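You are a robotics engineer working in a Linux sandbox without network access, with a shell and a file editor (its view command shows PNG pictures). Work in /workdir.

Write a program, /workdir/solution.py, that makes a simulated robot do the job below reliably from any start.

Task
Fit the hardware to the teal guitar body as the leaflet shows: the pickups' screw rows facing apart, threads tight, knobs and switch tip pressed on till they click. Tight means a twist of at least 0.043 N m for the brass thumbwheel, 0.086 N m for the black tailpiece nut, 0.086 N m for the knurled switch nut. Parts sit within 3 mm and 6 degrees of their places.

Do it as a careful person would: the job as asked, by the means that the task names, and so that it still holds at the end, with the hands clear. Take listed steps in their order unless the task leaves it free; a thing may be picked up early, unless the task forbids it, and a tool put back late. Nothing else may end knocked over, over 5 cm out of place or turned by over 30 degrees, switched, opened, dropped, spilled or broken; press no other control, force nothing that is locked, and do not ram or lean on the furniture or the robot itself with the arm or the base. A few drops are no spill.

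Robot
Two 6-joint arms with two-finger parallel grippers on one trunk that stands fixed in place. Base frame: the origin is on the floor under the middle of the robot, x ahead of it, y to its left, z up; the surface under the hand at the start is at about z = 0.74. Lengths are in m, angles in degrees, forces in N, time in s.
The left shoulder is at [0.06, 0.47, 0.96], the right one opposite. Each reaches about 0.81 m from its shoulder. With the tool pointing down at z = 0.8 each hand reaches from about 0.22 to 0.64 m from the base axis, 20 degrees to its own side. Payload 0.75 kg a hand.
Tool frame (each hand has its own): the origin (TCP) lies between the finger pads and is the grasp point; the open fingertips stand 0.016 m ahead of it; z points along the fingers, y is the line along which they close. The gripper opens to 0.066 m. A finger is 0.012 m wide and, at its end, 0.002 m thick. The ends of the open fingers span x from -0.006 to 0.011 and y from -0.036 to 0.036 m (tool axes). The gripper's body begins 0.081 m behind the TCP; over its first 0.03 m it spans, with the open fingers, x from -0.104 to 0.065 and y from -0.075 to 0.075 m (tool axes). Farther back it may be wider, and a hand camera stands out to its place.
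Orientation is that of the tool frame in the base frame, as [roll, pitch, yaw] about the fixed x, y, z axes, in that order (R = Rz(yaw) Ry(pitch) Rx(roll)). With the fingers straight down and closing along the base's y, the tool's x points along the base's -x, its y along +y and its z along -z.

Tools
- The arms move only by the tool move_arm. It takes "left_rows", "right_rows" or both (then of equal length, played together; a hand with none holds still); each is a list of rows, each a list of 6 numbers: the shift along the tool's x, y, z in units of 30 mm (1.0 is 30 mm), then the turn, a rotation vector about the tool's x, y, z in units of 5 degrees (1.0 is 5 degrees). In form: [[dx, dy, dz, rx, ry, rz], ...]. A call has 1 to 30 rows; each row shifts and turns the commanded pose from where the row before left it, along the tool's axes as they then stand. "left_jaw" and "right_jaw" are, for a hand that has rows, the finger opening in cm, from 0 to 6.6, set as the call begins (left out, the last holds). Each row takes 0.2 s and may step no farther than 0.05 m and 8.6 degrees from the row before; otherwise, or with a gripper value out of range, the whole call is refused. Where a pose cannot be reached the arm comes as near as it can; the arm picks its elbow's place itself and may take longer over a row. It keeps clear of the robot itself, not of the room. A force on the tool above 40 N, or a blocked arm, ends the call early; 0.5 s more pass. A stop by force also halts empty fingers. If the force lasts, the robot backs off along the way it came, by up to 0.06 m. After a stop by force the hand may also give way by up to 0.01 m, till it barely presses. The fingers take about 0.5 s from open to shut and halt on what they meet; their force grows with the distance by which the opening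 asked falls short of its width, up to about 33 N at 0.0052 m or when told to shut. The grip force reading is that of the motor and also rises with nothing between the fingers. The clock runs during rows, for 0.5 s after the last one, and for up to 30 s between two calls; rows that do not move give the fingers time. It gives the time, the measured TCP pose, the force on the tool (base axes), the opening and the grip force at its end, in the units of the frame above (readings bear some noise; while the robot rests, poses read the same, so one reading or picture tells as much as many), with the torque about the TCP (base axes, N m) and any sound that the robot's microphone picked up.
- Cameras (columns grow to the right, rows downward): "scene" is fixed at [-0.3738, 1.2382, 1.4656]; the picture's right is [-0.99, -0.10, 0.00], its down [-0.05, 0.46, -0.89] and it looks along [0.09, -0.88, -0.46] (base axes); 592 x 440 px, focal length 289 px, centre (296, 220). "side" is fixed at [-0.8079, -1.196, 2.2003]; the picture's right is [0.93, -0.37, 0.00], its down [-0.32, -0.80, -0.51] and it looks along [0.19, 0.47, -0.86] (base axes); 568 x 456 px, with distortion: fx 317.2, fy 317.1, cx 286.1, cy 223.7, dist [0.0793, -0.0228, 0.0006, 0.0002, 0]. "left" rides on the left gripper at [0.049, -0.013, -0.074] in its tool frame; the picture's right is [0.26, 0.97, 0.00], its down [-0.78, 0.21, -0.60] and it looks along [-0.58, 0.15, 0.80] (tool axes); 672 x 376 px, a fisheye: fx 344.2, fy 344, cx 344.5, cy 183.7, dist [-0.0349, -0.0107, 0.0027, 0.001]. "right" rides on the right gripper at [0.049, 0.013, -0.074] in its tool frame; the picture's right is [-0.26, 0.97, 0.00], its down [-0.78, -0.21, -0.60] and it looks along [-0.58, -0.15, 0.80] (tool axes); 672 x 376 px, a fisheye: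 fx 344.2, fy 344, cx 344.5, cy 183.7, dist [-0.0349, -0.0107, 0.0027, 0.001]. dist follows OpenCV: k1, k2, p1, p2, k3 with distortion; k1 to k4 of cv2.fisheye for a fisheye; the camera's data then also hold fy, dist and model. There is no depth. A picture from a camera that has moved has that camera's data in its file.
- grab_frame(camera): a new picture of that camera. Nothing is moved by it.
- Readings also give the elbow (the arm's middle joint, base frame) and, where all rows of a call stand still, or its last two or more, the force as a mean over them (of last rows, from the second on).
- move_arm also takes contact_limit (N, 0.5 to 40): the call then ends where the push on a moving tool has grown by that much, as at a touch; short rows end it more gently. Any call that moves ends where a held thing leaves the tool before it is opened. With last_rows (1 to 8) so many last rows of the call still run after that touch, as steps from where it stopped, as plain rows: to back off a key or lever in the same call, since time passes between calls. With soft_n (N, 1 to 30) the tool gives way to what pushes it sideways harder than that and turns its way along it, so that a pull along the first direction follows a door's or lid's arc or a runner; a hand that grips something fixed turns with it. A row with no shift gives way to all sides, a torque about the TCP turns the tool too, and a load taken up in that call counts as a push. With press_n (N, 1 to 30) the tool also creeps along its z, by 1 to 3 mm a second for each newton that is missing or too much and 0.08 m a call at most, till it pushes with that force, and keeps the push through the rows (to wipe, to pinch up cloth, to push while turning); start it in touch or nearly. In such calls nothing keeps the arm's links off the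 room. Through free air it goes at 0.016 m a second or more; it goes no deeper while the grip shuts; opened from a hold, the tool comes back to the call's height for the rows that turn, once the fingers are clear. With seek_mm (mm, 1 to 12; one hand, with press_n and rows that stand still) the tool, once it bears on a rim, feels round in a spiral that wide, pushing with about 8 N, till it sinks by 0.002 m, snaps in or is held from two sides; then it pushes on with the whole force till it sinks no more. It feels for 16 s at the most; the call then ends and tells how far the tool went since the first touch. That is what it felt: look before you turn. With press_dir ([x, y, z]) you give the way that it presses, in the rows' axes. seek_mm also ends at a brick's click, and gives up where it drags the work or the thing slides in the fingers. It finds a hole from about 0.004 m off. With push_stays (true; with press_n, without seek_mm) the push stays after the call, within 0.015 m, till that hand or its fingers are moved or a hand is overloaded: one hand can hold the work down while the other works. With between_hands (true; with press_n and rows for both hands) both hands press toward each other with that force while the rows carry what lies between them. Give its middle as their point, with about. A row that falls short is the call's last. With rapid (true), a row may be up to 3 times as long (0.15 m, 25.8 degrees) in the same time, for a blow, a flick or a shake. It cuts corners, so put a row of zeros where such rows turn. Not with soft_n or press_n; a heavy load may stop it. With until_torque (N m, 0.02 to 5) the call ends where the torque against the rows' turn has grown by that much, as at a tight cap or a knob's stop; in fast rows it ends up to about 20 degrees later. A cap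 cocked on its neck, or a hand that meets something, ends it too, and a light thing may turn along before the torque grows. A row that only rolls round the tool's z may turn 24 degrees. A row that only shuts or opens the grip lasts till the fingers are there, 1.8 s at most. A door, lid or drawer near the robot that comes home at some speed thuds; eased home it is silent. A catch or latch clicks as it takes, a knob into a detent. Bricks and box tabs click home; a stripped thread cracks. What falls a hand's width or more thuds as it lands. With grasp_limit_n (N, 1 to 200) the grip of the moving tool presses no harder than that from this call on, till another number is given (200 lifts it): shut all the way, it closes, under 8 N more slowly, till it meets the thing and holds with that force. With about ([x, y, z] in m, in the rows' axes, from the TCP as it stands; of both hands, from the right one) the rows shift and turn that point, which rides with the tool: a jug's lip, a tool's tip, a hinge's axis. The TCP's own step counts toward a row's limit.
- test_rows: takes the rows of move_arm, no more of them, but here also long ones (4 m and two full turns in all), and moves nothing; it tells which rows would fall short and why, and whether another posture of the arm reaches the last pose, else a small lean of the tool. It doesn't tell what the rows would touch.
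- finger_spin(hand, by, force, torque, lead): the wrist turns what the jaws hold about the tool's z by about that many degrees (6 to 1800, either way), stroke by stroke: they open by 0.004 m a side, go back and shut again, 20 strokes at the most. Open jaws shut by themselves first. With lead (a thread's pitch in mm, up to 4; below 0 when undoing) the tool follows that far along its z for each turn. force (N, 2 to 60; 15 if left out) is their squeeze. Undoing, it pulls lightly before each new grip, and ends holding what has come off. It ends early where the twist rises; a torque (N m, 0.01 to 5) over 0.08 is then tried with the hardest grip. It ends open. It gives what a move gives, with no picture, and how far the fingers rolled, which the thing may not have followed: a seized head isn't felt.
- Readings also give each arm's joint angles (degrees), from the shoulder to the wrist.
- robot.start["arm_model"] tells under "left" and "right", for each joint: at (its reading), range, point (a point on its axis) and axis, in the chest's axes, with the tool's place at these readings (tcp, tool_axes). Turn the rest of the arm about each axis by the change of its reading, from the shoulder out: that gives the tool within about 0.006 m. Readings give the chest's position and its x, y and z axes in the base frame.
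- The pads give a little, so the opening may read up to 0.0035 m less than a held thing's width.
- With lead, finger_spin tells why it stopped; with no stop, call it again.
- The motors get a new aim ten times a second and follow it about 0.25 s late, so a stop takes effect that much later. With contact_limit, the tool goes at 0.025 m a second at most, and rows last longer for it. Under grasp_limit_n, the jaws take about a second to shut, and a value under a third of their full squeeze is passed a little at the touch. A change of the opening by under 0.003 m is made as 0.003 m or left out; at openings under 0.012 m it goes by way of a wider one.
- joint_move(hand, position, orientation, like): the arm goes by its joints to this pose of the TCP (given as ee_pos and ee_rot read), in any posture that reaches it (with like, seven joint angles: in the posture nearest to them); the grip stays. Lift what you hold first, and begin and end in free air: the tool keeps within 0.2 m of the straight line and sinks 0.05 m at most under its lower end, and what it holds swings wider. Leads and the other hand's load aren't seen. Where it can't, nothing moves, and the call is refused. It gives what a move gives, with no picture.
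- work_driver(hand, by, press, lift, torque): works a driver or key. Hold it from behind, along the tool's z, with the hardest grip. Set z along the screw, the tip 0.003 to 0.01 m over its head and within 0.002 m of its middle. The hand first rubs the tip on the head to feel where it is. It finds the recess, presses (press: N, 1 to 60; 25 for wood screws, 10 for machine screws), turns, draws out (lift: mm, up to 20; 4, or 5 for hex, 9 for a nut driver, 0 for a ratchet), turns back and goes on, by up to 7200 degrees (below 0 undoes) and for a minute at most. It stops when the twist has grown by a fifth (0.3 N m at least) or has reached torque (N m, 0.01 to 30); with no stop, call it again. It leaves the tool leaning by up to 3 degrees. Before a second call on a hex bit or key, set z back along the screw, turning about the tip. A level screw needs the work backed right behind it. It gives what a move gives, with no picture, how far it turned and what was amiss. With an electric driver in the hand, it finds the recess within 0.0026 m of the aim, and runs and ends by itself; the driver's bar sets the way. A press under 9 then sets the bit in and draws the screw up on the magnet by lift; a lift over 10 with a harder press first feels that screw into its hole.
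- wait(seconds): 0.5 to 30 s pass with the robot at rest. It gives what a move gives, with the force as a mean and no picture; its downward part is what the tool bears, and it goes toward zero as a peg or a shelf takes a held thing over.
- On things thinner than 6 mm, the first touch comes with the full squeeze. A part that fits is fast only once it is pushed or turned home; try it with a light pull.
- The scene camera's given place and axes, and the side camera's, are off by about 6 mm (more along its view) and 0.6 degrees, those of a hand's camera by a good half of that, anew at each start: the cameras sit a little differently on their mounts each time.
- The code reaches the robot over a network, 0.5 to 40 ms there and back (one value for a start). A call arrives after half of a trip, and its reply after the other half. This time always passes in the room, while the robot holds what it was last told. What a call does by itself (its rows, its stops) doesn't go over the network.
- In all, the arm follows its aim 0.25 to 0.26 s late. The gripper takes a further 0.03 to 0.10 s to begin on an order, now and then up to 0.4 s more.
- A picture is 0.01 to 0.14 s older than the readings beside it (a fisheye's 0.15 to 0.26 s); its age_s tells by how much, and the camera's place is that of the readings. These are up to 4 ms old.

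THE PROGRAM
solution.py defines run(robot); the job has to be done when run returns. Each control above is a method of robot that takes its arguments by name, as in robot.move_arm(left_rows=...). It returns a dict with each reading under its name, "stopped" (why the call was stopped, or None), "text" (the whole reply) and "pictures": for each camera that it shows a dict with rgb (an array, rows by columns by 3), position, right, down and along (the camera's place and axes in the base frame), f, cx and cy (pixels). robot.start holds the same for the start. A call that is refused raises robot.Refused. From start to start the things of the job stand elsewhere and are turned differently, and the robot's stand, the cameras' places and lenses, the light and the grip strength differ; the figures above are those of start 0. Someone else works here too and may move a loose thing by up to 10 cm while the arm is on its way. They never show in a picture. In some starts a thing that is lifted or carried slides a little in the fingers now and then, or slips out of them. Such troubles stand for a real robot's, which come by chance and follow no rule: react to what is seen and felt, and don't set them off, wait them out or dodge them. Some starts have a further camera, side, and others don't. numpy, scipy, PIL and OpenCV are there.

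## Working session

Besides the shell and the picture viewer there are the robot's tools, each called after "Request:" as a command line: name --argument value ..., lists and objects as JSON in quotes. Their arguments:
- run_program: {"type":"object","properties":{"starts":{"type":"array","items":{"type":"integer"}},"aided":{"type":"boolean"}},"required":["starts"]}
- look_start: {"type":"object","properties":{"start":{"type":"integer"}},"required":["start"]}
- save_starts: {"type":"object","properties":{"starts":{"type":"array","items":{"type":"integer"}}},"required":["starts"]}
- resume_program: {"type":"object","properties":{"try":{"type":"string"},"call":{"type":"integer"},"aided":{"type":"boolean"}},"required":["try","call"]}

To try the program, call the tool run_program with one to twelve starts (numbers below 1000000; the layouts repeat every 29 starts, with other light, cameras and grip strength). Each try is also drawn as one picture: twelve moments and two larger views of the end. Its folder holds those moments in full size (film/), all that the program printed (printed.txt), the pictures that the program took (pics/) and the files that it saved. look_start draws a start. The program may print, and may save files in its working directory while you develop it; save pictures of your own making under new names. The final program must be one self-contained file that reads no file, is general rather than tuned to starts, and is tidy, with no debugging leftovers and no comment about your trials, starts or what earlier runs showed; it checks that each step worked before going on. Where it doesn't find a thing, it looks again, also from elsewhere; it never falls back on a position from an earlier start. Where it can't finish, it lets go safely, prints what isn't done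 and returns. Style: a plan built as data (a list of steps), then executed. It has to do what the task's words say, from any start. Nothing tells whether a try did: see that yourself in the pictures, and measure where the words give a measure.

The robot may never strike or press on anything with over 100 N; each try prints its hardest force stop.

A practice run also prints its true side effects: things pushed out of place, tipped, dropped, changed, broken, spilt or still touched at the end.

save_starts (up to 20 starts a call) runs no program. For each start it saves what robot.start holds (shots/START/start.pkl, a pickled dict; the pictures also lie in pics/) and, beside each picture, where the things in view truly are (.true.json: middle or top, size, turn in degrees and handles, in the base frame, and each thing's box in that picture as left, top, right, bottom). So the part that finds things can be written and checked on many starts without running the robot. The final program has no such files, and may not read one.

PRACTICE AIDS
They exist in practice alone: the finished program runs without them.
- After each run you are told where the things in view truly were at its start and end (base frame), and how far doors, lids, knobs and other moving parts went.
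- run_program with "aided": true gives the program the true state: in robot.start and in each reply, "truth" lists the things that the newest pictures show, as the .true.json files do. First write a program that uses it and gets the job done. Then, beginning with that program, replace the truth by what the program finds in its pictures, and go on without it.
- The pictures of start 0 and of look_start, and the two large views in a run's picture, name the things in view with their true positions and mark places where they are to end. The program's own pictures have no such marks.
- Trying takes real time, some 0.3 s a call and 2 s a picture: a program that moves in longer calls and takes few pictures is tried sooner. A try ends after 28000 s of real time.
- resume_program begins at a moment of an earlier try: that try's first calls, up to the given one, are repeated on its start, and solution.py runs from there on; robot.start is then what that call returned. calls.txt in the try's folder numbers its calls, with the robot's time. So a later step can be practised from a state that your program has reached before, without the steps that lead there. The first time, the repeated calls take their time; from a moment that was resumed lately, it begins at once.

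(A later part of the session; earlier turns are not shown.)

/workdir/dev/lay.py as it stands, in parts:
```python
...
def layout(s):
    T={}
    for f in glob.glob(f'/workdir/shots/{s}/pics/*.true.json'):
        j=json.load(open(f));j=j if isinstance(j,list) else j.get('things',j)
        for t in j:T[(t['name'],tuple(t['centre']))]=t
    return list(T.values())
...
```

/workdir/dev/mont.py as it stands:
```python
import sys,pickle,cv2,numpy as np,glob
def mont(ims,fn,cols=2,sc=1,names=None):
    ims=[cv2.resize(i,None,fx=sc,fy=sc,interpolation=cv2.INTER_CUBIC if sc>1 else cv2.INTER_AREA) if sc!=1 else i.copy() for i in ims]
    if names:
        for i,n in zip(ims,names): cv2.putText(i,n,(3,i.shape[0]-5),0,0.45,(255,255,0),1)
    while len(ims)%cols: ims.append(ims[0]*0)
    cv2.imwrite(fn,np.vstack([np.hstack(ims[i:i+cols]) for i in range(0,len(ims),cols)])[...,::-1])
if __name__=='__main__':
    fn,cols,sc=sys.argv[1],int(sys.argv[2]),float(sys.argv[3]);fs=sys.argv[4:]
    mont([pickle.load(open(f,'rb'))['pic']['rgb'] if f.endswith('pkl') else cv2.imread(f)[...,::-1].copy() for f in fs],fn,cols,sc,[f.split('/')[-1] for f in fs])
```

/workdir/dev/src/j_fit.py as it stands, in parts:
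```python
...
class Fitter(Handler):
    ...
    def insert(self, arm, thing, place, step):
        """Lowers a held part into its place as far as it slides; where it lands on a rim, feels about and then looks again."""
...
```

```bash
cd /workdir; cat dev/src/h_shop.py dev/src/i_hands.py
```

```text
# ---------------------------------------------------------------- the workshop

RAILS = 8.0     # the pickguard lies on two strips of wood
SIGHT = unit(np.array([-0.36, 0.0, 0.93]))    # in the tool's axes: the camera's clearest line of sight


def vantage(arm, point, distance, heading=0.0, lean=-8, roll=0.0):
    """A pose from which the arm's camera sees a point, leaning and standing back as far as its reach demands."""
    toward = bearing(np.array(point) - arm.shoulder)
    for extra, back in itertools.product(range(0, 41, 2), (0, 15, 30)):
        tool = shift(*point) @ turn(z=toward) @ turn(x=roll) @ turn(z=-toward) @ tool_pose((0, 0, 0), toward + heading, lean + extra, toward)
        sight = turn(y=-back * extra / 60)[:3, :3] @ SIGHT
        tool = tool @ shift(*-(arm.mount[:3, 3] + distance * sight))
        tool = raised(tool, max(CRUISE + FINGERTIP - tool[2, 3], 0))
        if np.isfinite(arm.effort(tool)):
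            return tool
    return None


class Workshop:
    """What is known about the bench, and the ways to look at it."""

    def __init__(self, robot):
        self.robot = robot
        self.arms = [Arm(robot, name) for name in ("left", "right")]
        self.busy = self.arms[0]
        self.body = None
        self.things = []

    def look(self, arm):
        picture = Picture(arm, self.robot.grab_frame(camera=arm.name)["pictures"][arm.name])
        keep(picture)  # dev
        return picture

    def take_turn(self, arm):
        """Gets the other arm out of the way."""
        self.arms[1 - self.arms.index(arm)].park()
        self.busy = arm

    def calibrate(self):
        """Looks at the guitar body from many postures, which tells where it lies and how each arm is out of true."""
        body, sightings = shift(450, 20, TOP) @ turn(z=-90), []
        for arm in self.arms:
            self.take_turn(arm)
            arm.travel(vantage(arm, (400, -330 * arm.side, TABLE), 230), jaw=OPEN, rest=1)
            first = self.look(arm)
            red, green, blue = first.rgb.transpose(2, 0, 1) + 1
            wood = (red > 70) & (abs(blue / red - 0.57) < 0.1) & (abs(green / red - 0.78) < 0.07)
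            arm.tint = WOOD / np.median(first.rgb[wood], axis=0)
            near, far = ((-70, -35), (40, 0)) if arm.side < 0 else ((55, -25), (-50, 0))
            views = [(near, 230, 0, 0, 0), (near, 160, 70, 0, 0), (near, 160, -70, 0, 0), (near, 160, 140 * arm.side, 0, 0),
                     (near, 170, 0, 0, 25), (near, 170, 0, 0, -25), (far, 160, 20, 25, 0), ((-60 * -arm.side - 20, -90), 160, -20 * arm.side, -12, 0)]
            pictures, known = [], len(sightings)
            for spot, *view in views:
                tool = vantage(arm, apply(body, [*spot, 0]), *view)
                if tool is None:
                    continue
                arm.move(tool, step=35, rest=1)
                picture = self.look(arm)
                pictures.append(picture)
                if len(pictures) == 1:
                    measure_mount(arm, [first, picture])
                    picture.place()
                guess = body
                if not sightings:
                    guess = match_body(picture, body, 150, range(-24, 25, 3), (-12, 0, 12))
                elif len(sightings) < known + 3:
                    guess = match_body(picture, body, 36, range(-6, 7, 3), (-10, 0, 10))
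                sighting = sight_body(picture, guess)
                if sighting:
                    sightings.append(sighting)
                    body, errors = calibrate(sightings, body)
                log(arm.name, sighting is not None, offset(tool, arm.tool), arm.reply['t'])  # dev
            if len(sightings) < known + 4:
                raise Hopeless(f"the {arm.name} camera did not find the guitar body")
        log(body[:2, 3], bearing(body[:2, 0]), errors, *[np.r_[a.zero, a.base] for a in self.arms], [a.tint for a in self.arms])  # dev
        self.body = body

    def survey(self, arm, spots, distance=230, aside=0):
        """Pictures of some spots on the table."""
        self.take_turn(arm)
        pictures = []
        for x, y in spots:
            tool = vantage(arm, (x, y, TABLE), distance, aside - 0.7 * bearing(np.array([x, y]) - arm.shoulder[:2]))
            if tool is not None:
                arm.travel(tool, jaw=OPEN, rest=1)
                pictures.append(self.look(arm))
        return pictures

    def survey_bench(self, aside=0):
        x, y = self.body[:2, 3]
        left = [(x - 190, y + 70), (310, y + 210), (300, y + 340), (450, y + 320), (590, y + 320), (710, y + 310), (650, y + 190)]
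        right = [(x - 190, y - 90), (300, y - 280), (310, y - 460), (460, y - 460), (610, y - 460), (710, y - 420),
                 (710, y - 300), (650, y - 190), (580, y - 310), (450, y - 310)]
        return self.survey(self.arms[1], right, aside=aside) + self.survey(self.arms[0], left, aside=aside)

    def relief(self, without=None):
        return Relief(self.body, [thing for thing in self.things if thing is not without and thing.held is None])

    def search(self, pictures, kind, level):
        """Parts of a kind, other than the known ones, that the pictures show on the table or on the body: (merit, thing)."""
        relief = self.relief()
        screens = [solid for thing in self.things if thing.kind is LEAFLET for solid in thing.solids]
        centre, half = self.body[:2, 3], (180, 220)
        if level == TABLE:
            centre, half = (500, self.body[1, 3] - 60), (320, 520)
            screens.append(apply(self.body, prism(BODY_OUTLINE, -40, 0)))
        views = [(picture, picture.screened(screens)) for picture in pictures]

        def free(spots):
            return (abs(relief.heights[relief.cells(spots)] - level) < 1) & (abs(spots[..., 1] - self.body[1, 3] + 70) < 505)

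        found = []
        for score, place in likely_places(views, kind, np.r_[centre, level + (RAILS if kind is GUARD and level == TABLE else 0)], half, free):
            fitted = fit_lying(best_view(views, kind, place), kind, place)
            found.append((score * fitted.quality, Thing(kind, raised(fitted.pose, max(place[2, 3] - fitted.pose[2, 3], 0)), level == TOP)))
        return found

    def spot(self, pictures, kind, levels=(TABLE,)):
        """The likeliest parts of a kind that are not yet known, however they lie: (merit, thing), best first."""
        found = [entry for attitude in ATTITUDES.get(kind, (kind,)) for level in levels for entry in self.search(pictures, attitude, level)]
        log('  spot', kind.name, *['%.2f%s' % (m, 'L' * bool(t.kind.upright) + 'B' * t.aboard) for m, t in sorted(found, key=lambda entry: -entry[0])[:6]])  # dev
        return sorted(found, key=lambda entry: -entry[0])

    def take_stock(self, kinds):
        """Surveys the bench for a part for each entry of kinds, the largest first."""
        pictures = self.survey_bench()
        views = [(picture, picture.screened([apply(self.body, prism(BODY_OUTLINE, -40, 0))])) for picture in pictures]
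        places = likely_places(views, LEAFLET, np.array([700, self.body[1, 3], TABLE]), (90, 220), angles=np.arange(-10, 10.1, 1))
        self.things.append(Thing(LEAFLET, places[0][1] if places else self.body @ shift(0, 185, TABLE - TOP) @ turn(z=90)))
        for kind in sorted(dict.fromkeys(kinds), key=lambda kind: -kind.radius):
            self.things += [thing for merit, thing in self.spot(pictures, kind)[:kinds.count(kind)] if merit > 0.3]

    def nearer_arm(self, point):
        return min(self.arms, key=lambda arm: np.linalg.norm(point - arm.shoulder))

    def look_at(self, point):
        """A picture from above of a point and what is around it."""
        pictures = self.survey(self.nearer_arm(point), [point[:2]], 230 + np.clip(point[2] - TABLE, 0, 47))
        for picture in pictures:
            self.locate_body(picture, point)
        return pictures

    def find(self, kind, likely=()):
        """Looks for one more part of a kind: around some likely points, over the body, and then all over the bench from several sides."""
        corners = apply(self.body, [(-110, -60, 0), (-110, 60, 0), (90, -60, 0), (90, 60, 0)])
        rounds = [lambda point=point: self.look_at(point) for point in likely]
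        rounds += [lambda: [picture for point in corners for picture in self.look_at(point)]]
        rounds += [lambda aside=aside: self.survey_bench(aside) for aside in (0, 50, -50)]
        pictures = []
        for index, look in enumerate(rounds):
            pictures = pictures * (index <= len(likely) + 1) + look()
            for merit, thing in self.spot(pictures, kind, (TABLE, TOP))[:1]:
                if merit > (0.45 if index <= len(likely) else 0.3):
                    self.things.append(thing)
                    return thing
        raise Hopeless(f"a {kind.name} is nowhere to be seen")

    def screens(self, level, without=None):
        """The solids of the known things that reach above a level."""
        return [solid for thing in self.things if thing is not without for solid in thing.solids if solid[:, 2].max() > level]

    def view_of(self, picture, thing):
        lowest = min(apply(thing.pose, shape[:, :3])[:, 2].max() for _, shape in thing.kind.features)
        return picture, picture.screened(self.screens(lowest + 0.5, thing))

    def locate_body(self, picture, focus, host=None):
        """Brings the body's pose up to date, most exactly at a point on it; large fitted parts are landmarks, a host the only one."""
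        views = [] if host else [(picture, picture.screened(self.screens(TOP), 4), body_edges)]
        for thing in self.things:
            if thing.fitted and thing.kind in ((host,) if host else (RING, PANEL)):
                seat = inverse(self.body) @ thing.pose
                views.append((*self.view_of(picture, thing), lambda where, _, kind=thing.kind, seat=seat: kind.edges(where @ seat, picture)))
        found = fit(views, self.body, (2, 2, 0.8, 0.15, 0.15, 0.6), (10, 6, 4, 3, 2))
        if found.quality < 0.6:
            wider = fit(views, self.body, (8, 8, 0.8, 0.15, 0.15, 3), (30, 22, 14, 10, 6, 4, 3, 2))
            found = wider if wider.matched > found.matched + 15 else found
        log('    body', offset(self.body, found.pose), found.matched, found.seen)  # dev
        if found.matched < 25 or found.quality < 0.5:
            return False
        point, level = apply(inverse(self.body), focus), turn(z=bearing(found.pose[:2, 0]))
        x, y, z = apply(found.pose, point) - apply(level, point)
        picture.arm.base[2] += TOP - z
        picture.place()
        self.move_body(shift(x, y, TOP) @ level)
        return True

    def move_body(self, body):
        for thing in self.things:
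            if thing.aboard and thing.held is None:
                thing.pose = body @ inverse(self.body) @ thing.pose
        self.body = body
# ---------------------------------------------------------------- handling

class Handler(Workshop):
    """Picks parts up, carries them and puts them down. Places are poses in the body's frame."""

    def inspect(self, arm, thing, tool):
        """Looks at a part from a little behind a pose of the tool; returns the part's pose as this arm sees it."""
        arm.travel(arm.within_reach(tool @ shift(x=15, z=-55)), jaw=OPEN, rest=1)
        picture = self.look(arm)
        if thing.aboard:
            self.locate_body(picture, thing.pose[:3, 3])
        found = fit_lying(self.view_of(picture, thing), thing.kind, thing.pose, (20, 14, 8, 5, 3, 2))
        note('inspect', picture, thing.kind, thing.pose, found)  # dev
        if found.quality < 0.5:
            raise Trouble(f"the {thing.kind.name} is not where it was")
        thing.pose = raised(found.pose, thing.pose[2, 3] - found.pose[2, 3])
        return found.pose

    def pick(self, thing, leg):
        arm, kind = leg.arm, thing.kind
        seen = nearest_alike(kind, self.inspect(arm, thing, leg.start @ leg.approach), leg.start)
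        tool, relief = seen @ leg.approach, self.relief(thing)
        across = abs(leg.approach[0, 1]) if kind.period else 1.0
        span = (kind.width + 14 * np.sqrt(max(1 - across ** 2, 0))) / across
        gap = next((span + spare for spare in (16, 12) if relief.clearance(raised(tool, 2), span + spare + 4) > 0), span + 8)
        above = tool @ shift(z=kind.grip - kind.height - 5)
        arm.move(above, jaw=gap, step=12)
        arm.settle(above, across=1.5, height=4, tries=2)
        arm.settle(tool, across=1.0, height=0.7)
        log('    at', offset(tool, arm.tool), state(arm))  # dev
        picture = self.look(arm)
        found = fit([(*self.view_of(picture, thing), kind.edges)], seen, (2, 2, 1, 0.3, 0.3, 2 if kind.period else 0.1), (14, 8, 5, 3, 2), np.eye(4))
        note('around', picture, kind, seen, found)  # dev
        if found.quality < 0.35 or apart(found.pose, seen) > 4:
            raise Trouble(f"the {kind.name} has moved")
        seen = raised(found.pose, seen[2, 3] - found.pose[2, 3])
        tool = seen @ leg.approach
        arm.settle(tool, across=1.5, height=1.0, tries=2)
        if arm.miss(tool)[2] < -2.5:
            raise Trouble(f"the fingers did not get around the {kind.name}")
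        if kind.grip == 0:
            arm.steer(arm.miss(tool) - 1.2 * UP)
        thing.source, thing.held = inverse(self.body) @ seen, inverse(leg.grasp)
        thing.held[[0, 2], 3] += (inverse(arm.tool) @ tool)[[0, 2], 3]
        arm.set_jaw(0, 5)
        log('    shut', offset(tool, arm.tool), state(arm))  # dev
        self.check_grip(arm, thing)

    def gripping(self, arm, kind):
        return kind.width - 5 < arm.gap < kind.width + 4

    def check_grip(self, arm, thing):
        if not self.gripping(arm, thing.kind):
            raise Trouble(f"the {thing.kind.name} is not in the fingers")

    def hang(self, thing):
        return max(apply(thing.held, thing.kind.corners)[:, 2].max(), FINGERTIP)

    def hover(self, arm, thing, place, height, host=None):
        """Carries a part to some height over a place, and sees how it lies in the fingers."""
        arm.travel(arm.within_reach(self.holding_at(thing, place, height)), self.hang(thing), rest=1)
        self.check_grip(arm, thing)
        picture = self.look(arm)
        thing.pose = picture.tool @ thing.held
        if place[2, 3] > -30:
            self.locate_body(picture, (self.body @ place)[:3, 3], host)
        found = fit_held(picture, thing.kind, picture.tool @ thing.held)
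        note('in hand', picture, thing.kind, picture.tool @ thing.held, found, picture.tool)  # dev
        if found.quality > 0.4:
            thing.held = inverse(picture.tool) @ found.pose
        return found.quality > 0.4

    def holding_at(self, thing, place, height):
        """The pose of the tool that holds a part at some height over a place."""
        return raised(self.body @ place, height) @ inverse(thing.held)

    def height(self, arm, thing, place):
        return (arm.tool @ thing.held)[2, 3] - (self.body @ place)[2, 3]

    def let_go(self, arm, thing, place):
        arm.set_jaw(thing.kind.width + 7, 3)
        thing.held, thing.pose, thing.aboard = None, self.body @ place, place[2, 3] > -30

    def back_off(self, arm, thing, proud=0.0):
        """Draws the open fingers off a part, which may stand proud of its place."""
        top = np.vstack(thing.solids)[:, 2].max() + proud
        rise = max(top + 6 - apply(arm.tool, PAD)[:, 2].min(), 3)
        arm.move(arm.within_reach(arm.tool @ shift(z=rise / arm.tool[2, 2])), step=5)

    def put_down(self, arm, thing, place):
        self.hover(arm, thing, place, 12)
        arm.move(arm.within_reach(self.holding_at(thing, place, 4)), step=6)
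        arm.settle(self.holding_at(thing, place, -0.5), across=3, height=0.8, tries=3)
        log('    put', offset(self.body @ place, arm.tool @ thing.held), state(arm))  # dev
        self.check_grip(arm, thing)
        landed = pose((arm.tool @ thing.held)[:3, 3] - UP * self.height(arm, thing, place), (self.body @ place)[:3, :3])
        self.let_go(arm, thing, inverse(self.body) @ landed)
        self.back_off(arm, thing)

    def bring(self, thing, seat, step):
        """Takes a part in the hand that can fit it, if need be by way of spare places on the body; returns the arm and the place."""
        for _ in range(6):
            leg = route(self.arms, self.relief(thing), self.body, thing, raised(self.body @ seat, step.floor), step.care)
            arm, body = leg.arm, self.body
            log('  leg', arm.name, 'last' if leg.last else 'relay', 'cost %.1f lean %.0f' % (leg.cost, 180 - tilt(leg.start @ leg.approach)), state(arm))  # dev
            self.take_turn(arm)
            self.pick(thing, leg)
            final = leg.last and not thing.kind.upright
            tools = self.body @ inverse(body) @ leg.ends @ leg.grasp
            costs = efforts(arm, self.relief(thing), tools, thing.kind.width + 5, final * step.care) + leg.extras
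            place = inverse(body) @ leg.ends[costs.argmin() if np.isfinite(costs.min()) else leg.end]
            if final:
                return arm, raised(place, -step.floor)
            self.put_down(arm, thing, place)
            if leg.last:
                thing.kind, frame = thing.kind.upright
                thing.pose = thing.pose @ frame
        raise Trouble(f"the {thing.kind.name} could not be brought to its place")

    def free_hand(self, thing=None):
        """Puts a held part back where it was taken from, and lifts the hand clear of everything."""
        arm = self.busy
        arm.anchor()
        for _ in range(2):
            if thing and thing.held is not None and self.gripping(arm, thing.kind):
                with contextlib.suppress(Trouble):
                    self.put_down(arm, thing, thing.source)
        if thing and thing.held is not None:
            thing.pose, thing.held = arm.tool @ thing.held, None
        if arm.gap < OPEN - 3 and arm.reply[arm.name + "_finger_force"] > 4:
            arm.set_jaw(arm.gap + 9, 3)
        if arm.tool[2, 3] < CRUISE + FINGERTIP - 3:
            arm.move(arm.within_reach(raised(arm.tool, CRUISE + FINGERTIP - arm.tool[2, 3])), step=8)
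```

```bash
cd /workdir; cat dev/src/j_fit.py dev/src/k_plan.py dev/x6.py dev/hooks.py dev/go.sh dev/mk.sh dev/L.sh dev/v.py
```

```text
# ---------------------------------------------------------------- fitting

def seated(found, place, allowance=0.0):
    """Whether a part seen at one pose sits at another, or by no more than an allowance above it."""
    x, y, z, _, _, angle = offset(place, found)
    return np.hypot(x, y) < 2.2 and z < 2.5 + allowance and tilt(found) < 4 and abs(angle) < 4


class Fitter(Handler):
    """Carries out the steps of the plan."""

    def insert(self, arm, thing, place, step):
        """Lowers a held part into its place as far as it slides; where it lands on a rim, feels about and then looks again."""
        deep = max(step.entry - 4, step.floor)
        for attempt in range(3):
            seen = self.hover(arm, thing, place, step.entry + 14, step.host)
            if not seen or arm.solve(self.holding_at(thing, place, step.entry))[1] > REACH + 6:
                raise Trouble(f"the {thing.kind.name} lies badly in the fingers")
            arm.move(self.holding_at(thing, place, step.entry + 6), step=6)
            arm.settle(self.holding_at(thing, place, step.entry + 2), across=0.4, height=1.0, tries=6)
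            log('    over', offset(self.body @ place, arm.tool @ thing.held), state(arm))  # dev
            arm.settle(self.holding_at(thing, place, deep), across=1.5, height=1.0, tries=2)
            log('    in', offset(self.body @ place, arm.tool @ thing.held), state(arm))  # dev
            self.check_grip(arm, thing)
            if self.height(arm, thing, place) > (step.entry + deep) / 2:
                self.look(arm)  # dev
                if not arm.send([arm.aim] * 2, press_n=4, seek_mm=2 + attempt, press_dir=(-arm.tool[2, :3]).tolist()):
                    arm.anchor()
                log('    seek', offset(self.body @ place, arm.tool @ thing.held), state(arm))  # dev
                self.check_grip(arm, thing)
            arm.settle(self.holding_at(thing, place, step.floor - 0.5), across=2.5, height=1.0, tries=2)
            log('    down', offset(self.body @ place, arm.tool @ thing.held), state(arm))  # dev
            arm.anchor()
            self.check_grip(arm, thing)
            if self.height(arm, thing, place) < step.floor + min(4, (step.entry - step.floor) * 0.6):
                return
        raise Trouble(f"the {thing.kind.name} would not go into its place")

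    def over(self, arm, thing):
        """The most upright pose in which the tool reaches around a round part."""
        heading = bearing(thing.pose[:3, 3] - arm.shoulder) - bearing(thing.pose[:2, 0])
        leaning = np.array([thing.pose @ pinch(thing.kind, heading, lean, axial=True) for lean in range(0, 41, 2)])
        return leaning[np.isfinite(arm.effort(leaning)).argmax()]

    def strokes(self, arm, thing):
        """Where the hand stands to turn a part on its thread, and between which angles its last joint can then roll."""
        kind, relief, tool = thing.kind, self.relief(thing), self.over(arm, thing)
        angles = np.arange(-156, 157, 3) * -arm.side
        tools = np.array([tool @ turn(z=arm.side * (angle - arm.solve(tool)[0][5])) for angle in angles])
        clear = np.minimum(*(relief.clearance(tools, kind.width + spare, thing.pose[2, 3] + 1) for spare in (0, 8))) > 0
        runs = ndimage.label(clear & (abs(tools[:, 2, 1]) < 0.14))[0]
        if not runs.any():
            raise Hopeless(f"there is no room to turn the {kind.name}")
        run = runs == np.bincount(runs)[1:].argmax() + 1
        centre = shift(*-3 * tools[run, :3, 0].mean(0)) @ tools[run][-1]
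        return centre, angles[run][-1], angles[run][0]

    def screw(self, arm, thing, step):
        """Turns a part down its thread, stroke by stroke, until the twist has risen in three strokes running."""
        kind = thing.kind
        centre, start, end = self.strokes(arm, thing)
        log('    strokes', start, end, 'lean %.0f' % (180 - tilt(centre)))  # dev
        above = centre @ shift(z=kind.grip - kind.height - step.floor - 4)
        arm.move(above, jaw=kind.width + 9)
        arm.settle(above, across=1.2, height=3, tries=2)
        arm.settle(centre, across=1.0, height=1.0)
        turned, firm = 0, 0
        while firm < 3:
            if turned > 2 * step.thread:
                raise Trouble(f"the {kind.name} did not get tight")
            arm.settle(centre, across=1.5, height=1.4, tries=5)
            if np.linalg.norm(arm.miss(centre)) > 3.5:
                raise Trouble(f"the fingers did not get around the {kind.name}")
            slow = firm or turned + abs(end - start) > 0.8 * step.thread
            stopped = arm.roll(end, 4, 8 if slow else 20, jaw=0, until_torque=1.25 * step.torque, free=False)
            stroke = abs(arm.joints[5] - start)
            turned += stroke
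            log('    stroke', round(turned), 'T' * bool(stopped), -arm.miss(centre), arm.torques()[5].round(2), state(arm))  # dev
            self.check_grip(arm, thing)
            firm = (firm + 1 if stroke < 40 else 1) if stopped and "torque" in stopped else 0
            arm.roll(start if firm < 3 else arm.aim[5], 2, jaw=kind.width + 8)
        self.back_off(arm, thing)

    def press(self, arm):
        """Pushes down harder and harder until something clicks; tells whether it did."""
        heard = arm.clicks
        for force in (9, 12, 14, 16, 18, 20):
            arm.bear(force, 3)
            log('    press', force, apply(inverse(self.body), arm.tool[:3, 3]), state(arm))  # dev
            if arm.clicks > heard or arm.push > 31:
                break
        arm.bear(0)
        return arm.clicks > heard

    def thumb(self, arm, thing, step):
        """Presses on the top of a part with shut fingers until it clicks."""
        tool = pose(apply(thing.pose, [0, 0, thing.kind.height]), self.over(arm, thing)[:3, :3]) @ shift(-3.5, 0, -FINGERTIP)
        arm.travel(raised(tool, 16), jaw=0, rest=2)
        arm.settle(raised(tool, step.floor + 3), across=0.8, height=1.0)
        arm.settle(tool, across=2, height=1.0, tries=2)
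        thing.clicked = self.press(arm)
        arm.move(raised(arm.tool, 10), step=5)
        if not thing.clicked:
            raise Trouble(f"the {thing.kind.name} did not click")

    def examine(self, arm, thing, step):
        """Looks at a part's place from one side and then from another; yields the views so far."""
        point, views = thing.pose[:3, 3], []
        tools = [tool for tool in (vantage(arm, point, 135, heading) for heading in (0, 70, -70)) if tool is not None]
        close = np.linalg.norm(arm.tool[:3, 3] - point) < 60
        first = arm.within_reach(arm.tool @ shift(x=15, z=-45)) if close else tools[0]
        for tool in (first, min(tools, key=lambda tool: tool[:3, 0] @ first[:3, 0])):
            arm.travel(tool, jaw=OPEN, rest=1)
            picture, body = self.look(arm), self.body
            self.locate_body(picture, thing.pose[:3, 3], step.host)
            for earlier, _, _ in views:
                earlier.camera = self.body @ inverse(body) @ earlier.camera
            views.append((*self.view_of(picture, thing), thing.kind.edges))
            yield views

    def review(self, arm, thing, step):
        """Checks that a part lies in its place."""
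        kind = thing.kind
        for views in self.examine(arm, thing, step):
            found = fit(views, thing.pose, (1, 1, 3, 2, 2, 1.5) if kind.period else (1, 1, 3, 1, 1, 0.1), (12, 8, 5, 3, 2))
            note('released', views[-1][0], kind, thing.pose, found)  # dev
            if found.quality > 0.45 and seated(found.pose, thing.pose):
                x, y, _, _, _, angle = offset(thing.pose, found.pose)
                if kind in (RING, PANEL):
                    thing.pose = thing.pose @ shift(x, y) @ turn(z=angle)
                return
        raise Trouble(f"the {kind.name} does not sit in its place")

    def relocate(self, thing, step):
        """Looks where a part is after a mishap: in or on its place, or anywhere else."""
        kind, seat = thing.kind, self.seat_of(step)
        if apart(thing.pose, self.body @ seat) < 20 and not kind.upright:
            last = inverse(self.body) @ thing.pose
            place = nearest_alike(kind, seat, last)
            thing.pose, thing.aboard = self.body @ place, True
            arm = self.nearer_arm(thing.pose[:3, 3])
            self.take_turn(arm)
            *_, views = self.examine(arm, thing, step)
            guesses = [raised(place, height) for height in (0, step.floor, step.entry)] + [last]
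            guesses += [raised(place, step.entry / 2) @ turn(x=angle) for angle in (-12, 12) if kind.period]
            fits = [fit(views, self.body @ guess, (3, 3, 4, 6, 6, 4 if kind.period else 0.1), (16, 12, 8, 5, 3, 2)) for guess in guesses]
            found = max(fits, key=lambda each: each.matched)
            note('relocated', views[-1][0], kind, thing.pose, found)  # dev
            if found.quality > 0.5:
                thing.started = seated(found.pose, thing.pose, step.floor if step.torque or step.push and not thing.clicked else 0)
                if not thing.started:
                    thing.pose, thing.clicked = found.pose, False
                return thing
        self.things.remove(thing)
        likely = [thing.pose] if thing.source is None else [thing.pose, self.body @ thing.source]
        return self.find(step.kind, [place[:3, 3] for place in likely])

    def seat_of(self, step):
        if step.host is None:
            return step.seat
        return inverse(self.body) @ next(thing for thing in self.things if thing.kind is step.host and thing.fitted).pose @ step.seat

    def fit_part(self, thing, step):
        if not thing.started:
            arm, place = self.bring(thing, self.seat_of(step), step)
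            self.insert(arm, thing, place, step)
            thing.clicked = step.push and self.press(arm)
            self.let_go(arm, thing, place)
            self.back_off(arm, thing, step.floor)
        if step.torque:
            self.screw(self.busy, thing, step)
        if step.push and not thing.clicked:
            self.thumb(self.busy, thing, step)
        self.review(self.busy, thing, step)
        thing.fitted = True

    def carry_out(self, step):
        """Fits the next part, starting over where something goes wrong."""
        loose = [thing for thing in self.things if thing.kind.name == step.kind.name and not thing.fitted]
        thing = min(loose, key=lambda thing: thing.pose[0, 3]) if loose else None
        for attempt in range(7):
            try:
                if thing is None or thing not in self.things:
                    thing = self.find(step.kind)
                elif attempt:
                    thing = self.relocate(thing, step)
                return self.fit_part(thing, step)
            except Trouble as trouble:
                print(f"{step.title}: {trouble}")
                log('TROUBLE', trouble, state(self.busy))  # dev
                self.free_hand(thing)
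        raise Hopeless(f"the {step.kind.name} could not be fitted")


# ---------------------------------------------------------------- the plan

@dataclass
class Step:
    title: str
    kind: Kind
    seat: np.ndarray        # where the part ends, in the frame of the body or of its host
    entry: float            # height over the seat at which it starts to enter
    floor: float = 0.0      # height over the seat at which the fingers let go of it or start to press
    torque: float = 0.0     # the twist that counts as tight, N m
    thread: float = 0.0     # about how far it turns until then
    push: bool = False      # to be pressed on until it clicks
    host: Kind = None

    @property
    def care(self):
        return 6 if self.torque else 2.5 if self.push else 1.5


PLAN = [
    Step("bridge pickup", PICKUP, CAVITIES[0] @ turn(z=180) @ shift(z=-12), 12),
    Step("neck pickup", PICKUP, CAVITIES[1] @ shift(z=-12), 12),
    *(Step(f"pickup ring {n}", RING, at, 12) for n, at in enumerate(CAVITIES, 1)),
    *(Step(f"thumbwheel {n}", WHEEL, at @ shift(z=1.8), 19.5, 5.2, torque=0.043, thread=2200) for n, at in enumerate(POSTS, 1)),
    Step("bridge", BRIDGE, shift(-58, 0, 9.8), 12.5),
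    Step("tailpiece", TAILPIECE, shift(-108, 0, 1.5), 17),
    *(Step(f"tailpiece nut {n}", CAP_NUT, at @ shift(z=9), 9, 6, torque=0.086, thread=2250) for n, at in enumerate(STUDS, 1)),
    Step("output jack", JACK, JACK_HOLE @ shift(z=-14), 14, 4),
    Step("control panel", PANEL, SLOT @ turn(z=90) @ shift(z=-15.5), 15.5, 3),
    *(Step(f"knob {n}", KNOB, shift(*at, 21), 10, 3, push=True, host=PANEL) for n, at in enumerate(SHAFTS, 1)),
    Step("pickguard", GUARD, shift(93.6, -80.3, 6.7) @ turn(z=-90), 8.5),
    Step("switch plate", PLATE, SWITCH, 10.5, 1),
    Step("switch nut", SWITCH_NUT, SWITCH @ shift(z=2), 8.7, 6, torque=0.086, thread=2100),
    Step("switch tip", TIP, SWITCH @ shift(z=15), 7, 1.6, push=True),
]


def run(robot):
    fitter, remaining = Fitter(robot), list(PLAN)
    try:
        fitter.calibrate()
        fitter.take_stock([step.kind for step in PLAN])
        while remaining:
            fitter.carry_out(remaining[0])
            remaining.pop(0)
    except (Trouble, Hopeless) as reason:
        print(f"Stopped: {reason}.")
    print("Not done: " + ", ".join(step.title for step in remaining) if remaining else "All the hardware is fitted.")
import traceback
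def run(robot):
    s=Fitter(Counted(robot));n=int(os.getcwd().split('start')[-1])
    todo=TODO.get(n,range(len(PLAN)))
    if RESUME:restore(s,'/workdir/runs/'+RESUME);s.arms[0].anchor();s.arms[1].anchor();log('== saved stock')
    else:s.calibrate();s.take_stock([x.kind for x in PLAN]);save(s,'stock')
    fails=[]
    for i in todo:
        st=PLAN[i];log('STEP',i,st.title,'t%.0f'%LAST[0].get('t',0))
        try:
            s.carry_out(st)
        except Exception as e:
            log('FAILED',i,e if isinstance(e,(Trouble,Hopeless)) else traceback.format_exc());fails.append(i)
            try:s.free_hand()
            except Exception:pass
            for t in s.things:t.held=None
            if len(fails)>2:break
        log('  truth',truth_of(s,st.kind.name.split()[-1]));save(s,i)
    for a in s.arms:a.park()
    log('END fails',fails,'t%.0f'%LAST[0].get('t',0))


import pickle,time,os
np.set_printoptions(precision=2,suppress=True,linewidth=200)
TRUTH={};COUNT=[0];LOG=open('log.txt','w',buffering=1);CALLS=[0];LAST=[None]
def log(*a): print(*a,file=LOG)
class Counted:
    def __init__(s,robot): s.r=robot;s.start=robot.start;s.Refused=robot.Refused;LAST[0]=robot.start
    def __getattr__(s,n):
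        def f(**k):
            CALLS[0]+=1;r=getattr(s.r,n)(**k);LAST[0]=r
            x=[l for l in r.get('text','').split('\n') if l.strip() and not l.startswith(('t:','left_','right_','chest ','left joints','right joints','stops so far'))]
            if x and n!='grab_frame':log('        #%d >>'%CALLS[0],' | '.join(x)[:260])
            for t in r.get('truth') or []:TRUTH[t['name'],tuple(t['centre'])]=t
            return r
        return f
def keep(p,tag=''):
    COUNT[0]+=1;arm=p.arm;g=LAST[0];p.n=COUNT[0]
    pickle.dump(dict(pic=g['pictures'][arm.name],truth=g.get('truth'),hand=arm.name,read={k:v for k,v in arm.reply.items() if k not in('pictures','truth')},zero=arm.zero,base=arm.base,mount=arm.mount,tint=arm.tint),open(f'{COUNT[0]:03d}{arm.name[0]}.pkl','wb'))
def state(a):
    r=a.reply;x=''
    return 't%.0f #%d gap %.1f ff %.0f F %s %s'%(r['t'],CALLS[0],a.gap,r[a.name+'_finger_force'],np.round(r[a.name+'_contact_force']),' '.join(x).replace('\n','; ')[:200])
def note(tag,p,kind,T,f,axes=None):
    e=offset(T,f.pose)
    if axes is not None:R=axes[:3,:3].T@T[:3,:3];e=np.r_[R@e[:3],R@e[3:]]
    log('    %s p%d'%(tag,p.n),kind.name,e.round(1),'%d/%d'%(f.matched,f.seen))
    pickle.dump((kind.name+('L' if kind.upright else ''),f.pose,p.arm.base.copy()),open(f'{p.n:03d}_{tag[:3]}.fit','wb'))
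def truth_of(shop,word):
    T=LAST[0].get('truth') or [];b=[t for t in T if 'body' in t['name']]
    B=shift(b[0]['centre'][0]*1000,b[0]['centre'][1]*1000,TOP)@turn(z=b[0]['yaw']) if b else shop.body
    return [(apply(inverse(B),np.array(t['centre'])*1000).round().tolist(),[round(z*1000-TOP) for z in t['foot_top_z']],t['yaw'],t['tilt']) for t in T if t['name'].endswith(word) and t['centre'][2]>.77]
KINDS_={k.name+('L' if k.upright else ''):k for k in globals().copy().values() if isinstance(k,Kind)}
def save(shop,name):
    pickle.dump(dict(body=shop.body,calls=CALLS[0],count=COUNT[0],arms=[{k:getattr(a,k) for k in('zero','base','mount','tint','aim','sense')} for a in shop.arms],
        things=[(t.kind.name+('L' if t.kind.upright else ''),t.pose,t.aboard,t.started,t.clicked,t.fitted,t.held,t.source) for t in shop.things]),open(f'state_{name}.pk','wb'));log('== saved',name,'call',CALLS[0])
def restore(shop,f):
    d=pickle.load(open(f,'rb'));shop.body=d['body'];CALLS[0]=d['calls'];COUNT[0]=d['count']
    for a,v in zip(shop.arms,d['arms']):a.__dict__.update(v)
    shop.things=[Thing(KINDS_[n],*r) for n,*r in d['things']]
#!/bin/bash
# go.sh TODO-dict [resume-file]
cd /workdir; echo "TODO=$1;RESUME='$2'" > /tmp/cfg.py; dev/mk.sh dev/hooks.py /tmp/cfg.py dev/x6.py
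#!/bin/bash
cd /workdir; cat dev/src/*.py "$@" > solution.py; python3 -c "import ast;ast.parse(open('solution.py').read())"
#!/bin/bash
# L.sh run [pattern-to-drop]
sed -n '/saved stock/,$p' /workdir/runs/$1/log.txt | sed -E 's/(left|right) joints allow[^]]*\]( \| )?//;s/stops so far[^|]*(\| )?//' | grep -v '>> *$' | grep -v "${2:-      steer}" | sed 's/  */ /g;s/\[ /[/g;s/ \]/]/g;s/; the commanded.*//' | cut -c1-170
from lib import *
import os
KINDS_={k.name+('L' if k.upright else ''):k for k in globals().copy().values() if isinstance(k,Kind)}
# v.py cols scale run n n n ; scale>=2 crops around the fitted thing
ims=[];names=[];sc=float(sys.argv[2])
for a in sys.argv[3:]:
    if not a.isdigit():run='runs/'+a;continue
    f=glob.glob('%s/%03d[lr].pkl'%(run,int(a)))[0];p=getpic(f);E=None;X=apply(p.tool,[0,0,12])
    for g in glob.glob('%s/%03d_*.fit'%(run,int(a))):
        n,T,p.arm.base=load(g);p.place();E=np.vstack([e for l,e in KINDS_[n].edges(T,p)])[::2];X=apply(T,[0,0,KINDS_[n].height/2])
    if sc>=1.5:im=crop(p,X,int(180/sc),sc,E)
    else:im=dots(p,E,im=p.d['pic']['rgb'].copy()) if E is not None else p.d['pic']['rgb'].copy()
    ims.append(im);names.append(run[5:]+'/'+a)
mont(ims,'pics/a.png',int(sys.argv[1]),sc if sc<1.5 else 1,names)
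```

```bash
cd /workdir; ls runs | tail -5; ls runs/023* | head; ls runs/023*/start18 2>/dev/null | head -80 | tr '\n' ' '; cat dev/lib.py; cat dev/lay.py; cat dev/sub.py
```

```text
023_start14
023_start18
023_start2
023_start3
023_start7
runs/023_start0:
001l.pkl
002l.pkl
003l.pkl
004l.pkl
005l.pkl
006l.pkl
007l.pkl
008l.pkl
009l.pkl
import glob,pickle,sys
sys.path.insert(0,'/workdir/dev')
from mont import mont
log=lambda *a:None
exec(compile(''.join(open(f).read() for f in sorted(glob.glob('/workdir/dev/src/*.py'))),'/workdir/solution.py','exec'))
np.set_printoptions(precision=2,suppress=True,linewidth=200)
def load(f): return pickle.load(open(f,'rb'))
class Fake:
    def __init__(s,start): s.start=start
def dots(pic,edges,sc=1,im=None,col=(255,0,0),hid=False):
    if im is None:
        im=np.clip(pic.rgb,0,255).astype(np.uint8)
        if hid: im[pic.hidden>0,2]=140
        if sc!=1: im=cv2.resize(im,None,fx=sc,fy=sc,interpolation=cv2.INTER_CUBIC)
    for p in pic.project(edges[:,:3]):
        if np.all(abs(p)<2000):cv2.circle(im,tuple(np.round(((p+.5)*sc-.5)*16).astype(int)),8,col,-1,cv2.LINE_AA,4)
    return im
def getpic(f,cal=None):
    d=load(f);arm=Arm(Fake(d['read']),d['hand'])
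    arm.zero,arm.base,arm.mount=cal['arms'][d['hand']] if cal else (d['zero'],d['base'],d['mount'])
    arm.tint=d.get('tint',arm.tint);p=Picture(arm,d['pic']);p.d=d;p.f=f;return p
def crop(p,X,half,sc,edges=None,gamma=1):
    c=p.project(np.array(X,float));x,y=np.round(c).astype(int)-half;M=np.array([[sc,0,-x*sc+(sc-1)/2],[0,sc,-y*sc+(sc-1)/2]],float)
    im=cv2.warpAffine(((p.d['pic']['rgb']/255.)**gamma*255).astype(np.uint8),M,(int(2*half*sc),int(2*half*sc)),flags=cv2.INTER_CUBIC)
    if edges is not None:
        for q in p.project(edges[:,:3])@M[:,:2].T+M[:,2]:
            if abs(q).max()<3000:cv2.circle(im,tuple(np.round(q*16).astype(int)),10,(255,0,0),-1,cv2.LINE_AA,4)
    return im
import json,glob,numpy as np,pickle
def layout(s):
    T={}
    for f in glob.glob(f'/workdir/shots/{s}/pics/*.true.json'):
        j=json.load(open(f));j=j if isinstance(j,list) else j.get('things',j)
        for t in j:T[(t['name'],tuple(t['centre']))]=t
    return list(T.values())
if __name__=='__main__':
    for s in range(29):
        L=layout(s);b=[t for t in L if 'body' in t['name']][0];o=[]
        for t in L:
            x,y,z=t['centre'];d=np.hypot(x-.06,abs(y)-.47)
            if t is not b and (d>.6 or t['tilt'] not in(0,90)):o.append(f"{t['name'].split()[-1]}({x:.2f},{y:.2f} d{d:.2f} y{t['yaw']:.0f}{' T%d'%t['tilt'] if t['tilt'] else ''})")
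        print(s,len(L),b['centre'][:2],b['yaw'],' '.join(o))
def sub(f,a,b,n=1):
    f=f if '/' in f else '/workdir/dev/src/'+[x for x in __import__('os').listdir('/workdir/dev/src') if x.startswith(f+'_')][0]
    s=open(f).read();assert (s.count(a)==1 if n==1 else s.count(a)>=1),(f,s.count(a),a);open(f,'w').write(s.replace(a,b))
```

```bash
cd /workdir; python3 dev/lay.py; python3 - <<'E'
import sys;sys.path.insert(0,'dev')
from lay import *
for s in (18,19,20,3,26,0):
    for t in layout(s):
        if t['name'].split()[-1] in('plate','pickguard'):print(s,{k:v for k,v in t.items() if k!='box'})
print(sorted({t['name'] for t in layout(0)}))
E
ls runs/023_start18 | tr '\n' ' '
```

```text
0 16 [0.447, 0.027] -90.0 jack(0.64,-0.31 d0.61 y-110) nut(0.69,-0.36 d0.64 y33)
1 16 [0.447, 0.077] -90.0 ring(0.71,0.44 d0.65 y-98) bridge(0.69,0.38 d0.64 y83)
2 16 [0.447, -0.023] -90.0 pickup(0.66,0.28 d0.63 y117) thumbwheel(0.69,-0.32 d0.64 y-32) nut(0.63,-0.29 d0.60 y96) knob(0.70,-0.45 d0.64 y-42)
3 16 [0.447, 0.027] -90.0 ring(0.70,0.34 d0.66 y-156) pickguard(0.60,-0.28 d0.57 y-93 T14) thumbwheel(0.68,-0.25 d0.66 y68) knob(0.73,-0.32 d0.69 y-93)
4 16 [0.447, 0.027] -90.0 ring(0.67,0.29 d0.63 y111) jack(0.68,-0.27 d0.65 y-141)
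5 16 [0.447, 0.027] -90.0 tailpiece(0.67,0.38 d0.62 y-135) plate(0.70,-0.27 d0.67 y-122) nut(0.66,-0.21 d0.65 y-111) thumbwheel(0.67,-0.38 d0.61 y-40) nut(0.66,-0.34 d0.62 y-179)
6 16 [0.447, 0.027] -90.0 ring(0.74,0.36 d0.69 y89) bridge(0.64,0.33 d0.60 y59) plate(0.69,-0.31 d0.65 y-52) knob(0.64,-0.22 d0.63 y23)
7 16 [0.497, 0.077] -90.0 tailpiece(0.72,0.44 d0.66 y15) pickguard(0.62,-0.22 d0.61 y-89) thumbwheel(0.72,-0.31 d0.68 y-175) nut(0.76,-0.36 d0.70 y-43)
8 16 [0.447, 0.027] -90.0 tailpiece(0.74,0.35 d0.69 y-24) plate(0.70,-0.34 d0.65 y-57) thumbwheel(0.71,-0.41 d0.66 y-46)
9 16 [0.447, 0.027] -90.0 thumbwheel(0.69,-0.25 d0.67 y52) nut(0.66,-0.13 d0.69 y18)
10 16 [0.447, 0.027] -90.0 pickup(0.65,0.29 d0.62 y85) nut(0.70,-0.26 d0.68 y178) thumbwheel(0.69,-0.40 d0.63 y174)
11 16 [0.497, 0.077] -90.0 tailpiece(0.74,0.38 d0.68 y2) pickguard(0.62,-0.23 d0.61 y-90) thumbwheel(0.68,-0.26 d0.66 y102)
12 16 [0.499, -0.014] -89.0 tailpiece(0.65,0.24 d0.63 y-81) plate(0.68,-0.43 d0.63 y-94) thumbwheel(0.75,-0.37 d0.70 y-50) nut(0.75,-0.46 d0.69 y-9)
13 16 [0.447, -0.073] -90.0 bridge(0.67,0.22 d0.66 y-124) tailpiece(0.64,0.29 d0.61 y-100)
14 16 [0.426, 0.048] -98.0 pickup(0.76,0.32 d0.71 y-25) plate(0.69,-0.34 d0.64 y-57)
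15 16 [0.444, -0.023] -91.0 tailpiece(0.69,0.31 d0.65 y-11) nut(0.71,-0.35 d0.66 y-98)
16 16 [0.447, 0.077] -90.0 ring(0.68,0.45 d0.62 y-115) tailpiece(0.71,0.35 d0.66 y72) jack(0.66,-0.27 d0.63 y162) nut(0.64,-0.15 d0.66 y-48)
17 16 [0.447, 0.077] -90.0 pickup(0.68,0.38 d0.62 y177) tailpiece(0.65,0.23 d0.63 y-180) thumbwheel(0.65,-0.18 d0.65 y126) nut(0.66,-0.24 d0.65 y25)
18 16 [0.453, 0.029] -90.0 bridge(0.71,0.27 d0.69 y-91) plate(0.58,-0.40 d0.53 y-97 T26) nut(0.67,-0.49 d0.61 y-54) knob(0.67,-0.44 d0.61 y-21)
19 16 [0.497, -0.023] -90.0 bridge(0.70,0.36 d0.65 y168) plate(0.64,-0.45 d0.58 y-60 T20) nut(0.71,-0.31 d0.67 y-114)
20 16 [0.447, 0.027] -90.0 ring(0.71,0.34 d0.67 y177) jack(0.70,-0.28 d0.67 y77) plate(0.56,-0.39 d0.51 y-125 T17)
21 16 [0.447, 0.027] -90.0 tailpiece(0.66,0.35 d0.61 y6) nut(0.71,-0.26 d0.68 y168)
22 16 [0.447, 0.027] -90.0 tailpiece(0.66,0.34 d0.62 y-64) jack(0.68,-0.35 d0.63 y40) plate(0.65,-0.28 d0.62 y-77)
23 16 [0.497, -0.023] -90.0 tailpiece(0.75,0.30 d0.71 y83) plate(0.68,-0.45 d0.62 y-79) nut(0.73,-0.29 d0.70 y-55)
24 16 [0.447, 0.027] -90.0 tailpiece(0.73,0.38 d0.67 y57) nut(0.72,-0.21 d0.71 y162)
25 16 [0.445, -0.01] -90.0 pickup(0.72,0.28 d0.69 y88) plate(0.71,-0.33 d0.67 y-51) nut(0.68,-0.39 d0.62 y-56)
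26 16 [0.447, 0.127] -90.0 tailpiece(0.78,0.41 d0.72 y71) pickguard(0.55,-0.18 d0.57 y-93 T13) nut(0.66,-0.34 d0.62 y49) nut(0.65,-0.06 d0.72 y-94)
27 16 [0.497, -0.023] -90.0 bridge(0.62,0.26 d0.60 y-24) tailpiece(0.70,0.20 d0.69 y174) jack(0.72,-0.34 d0.67 y-102) knob(0.70,-0.25 d0.68 y-35)
28 16 [0.447, 0.027] -90.0 tailpiece(0.69,0.39 d0.63 y8)
18 {'name': 'round switch plate', 'centre': [0.581, -0.396, 0.748], 'size': [0.034, 0.034, 0.002], 'yaw': -97.0, 'tilt': 26, 'foot_top_z': [0.739, 0.757]}
18 {'name': 'black pickguard', 'centre': [0.582, -0.269, 0.749], 'size': [0.118, 0.055, 0.003], 'yaw': -89.0, 'tilt': 0, 'foot_top_z': [0.748, 0.751]}
19 {'name': 'round switch plate', 'centre': [0.636, -0.447, 0.747], 'size': [0.034, 0.034, 0.002], 'yaw': -60.0, 'tilt': 20, 'foot_top_z': [0.738, 0.756]}
19 {'name': 'black pickguard', 'centre': [0.621, -0.336, 0.749], 'size': [0.118, 0.055, 0.003], 'yaw': -93.0, 'tilt': 0, 'foot_top_z': [0.748, 0.751]}
20 {'name': 'round switch plate', 'centre': [0.561, -0.386, 0.746], 'size': [0.034, 0.034, 0.002], 'yaw': -125.0, 'tilt': 17, 'foot_top_z': [0.738, 0.754]}
20 {'name': 'black pickguard', 'centre': [0.574, -0.268, 0.749], 'size': [0.118, 0.055, 0.003], 'yaw': -94.0, 'tilt': 0, 'foot_top_z': [0.748, 0.751]}
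3 {'name': 'round switch plate', 'centre': [0.527, -0.369, 0.741], 'size': [0.034, 0.034, 0.002], 'yaw': -82.0, 'tilt': 0, 'foot_top_z': [0.74, 0.742]}
3 {'name': 'black pickguard', 'centre': [0.597, -0.283, 0.749], 'size': [0.118, 0.055, 0.003], 'yaw': -93.0, 'tilt': 14, 'foot_top_z': [0.74, 0.757]}
26 {'name': 'round switch plate', 'centre': [0.541, -0.314, 0.741], 'size': [0.034, 0.034, 0.002], 'yaw': -62.0, 'tilt': 0, 'foot_top_z': [0.74, 0.742]}
26 {'name': 'black pickguard', 'centre': [0.552, -0.176, 0.748], 'size': [0.118, 0.055, 0.003], 'yaw': -93.0, 'tilt': 13, 'foot_top_z': [0.74, 0.757]}
0 {'name': 'round switch plate', 'centre': [0.46, -0.433, 0.741], 'size': [0.034, 0.034, 0.002], 'yaw': -93.0, 'tilt': 0, 'foot_top_z': [0.74, 0.742]}
0 {'name': 'black pickguard', 'centre': [0.573, -0.277, 0.749], 'size': [0.118, 0.055, 0.003], 'yaw': -90.0, 'tilt': 0, 'foot_top_z': [0.748, 0.751]}
['black pickguard', 'black tailpiece nut', 'brass thumbwheel', 'chrome dome knob', 'chrome tailpiece', 'covered pickup', 'cream control panel', 'cream pickup ring', 'output jack', 'round switch plate', 'six-saddle bridge', 'teal guitar body']
001l.pkl 002l.pkl 003l.pkl 004l.pkl 005l.pkl 006l.pkl 007l.pkl 008l.pkl 009l.pkl 010r.pkl 011r.pkl 012r.pkl 013r.pkl 014r.pkl 015r.pkl 016r.pkl 017r.pkl 018r.pkl 019r.pkl 020r.pkl 021r.pkl 022r.pkl 023r.pkl 024r.pkl 025r.pkl 026r.pkl 027r.pkl 028r.pkl 029l.pkl 030l.pkl 031l.pkl 032l.pkl 033l.pkl 034l.pkl 035l.pkl 036_ins.fit 036r.pkl 037_aro.fit 037r.pkl 038r.pkl 039r.pkl 040l.pkl 041l.pkl 042r.pkl 043r.pkl 044r.pkl 045r.pkl 046r.pkl 047r.pkl 048r.pkl 049r.pkl 050r.pkl 051r.pkl 052r.pkl 053r.pkl 054l.pkl 055l.pkl 056l.pkl 057l.pkl 058l.pkl 059l.pkl 060l.pkl 061r.pkl 062r.pkl 063r.pkl 064r.pkl 065r.pkl 066r.pkl 067r.pkl 068r.pkl 069r.pkl 070r.pkl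 071l.pkl 072l.pkl 073l.pkl 074l.pkl 075l.pkl 076l.pkl 077l.pkl 078r.pkl 079r.pkl 080r.pkl 081r.pkl 082r.pkl 083r.pkl 084r.pkl 085r.pkl 086r.pkl 087r.pkl 088l.pkl 089l.pkl 090l.pkl 091l.pkl 092l.pkl 093l.pkl 094l.pkl 095_ins.fit 095r.pkl 096_aro.fit 096r.pkl 097_in .fit 097r.pkl 098_ins.fit 098l.pkl 099_aro.fit 099l.pkl 100_in .fit 100l.pkl 101_rel.fit 101l.pkl calls.txt film film.png log.txt pics printed.txt solution.py state_10.pk state_17.pk state_stock.pk 
```

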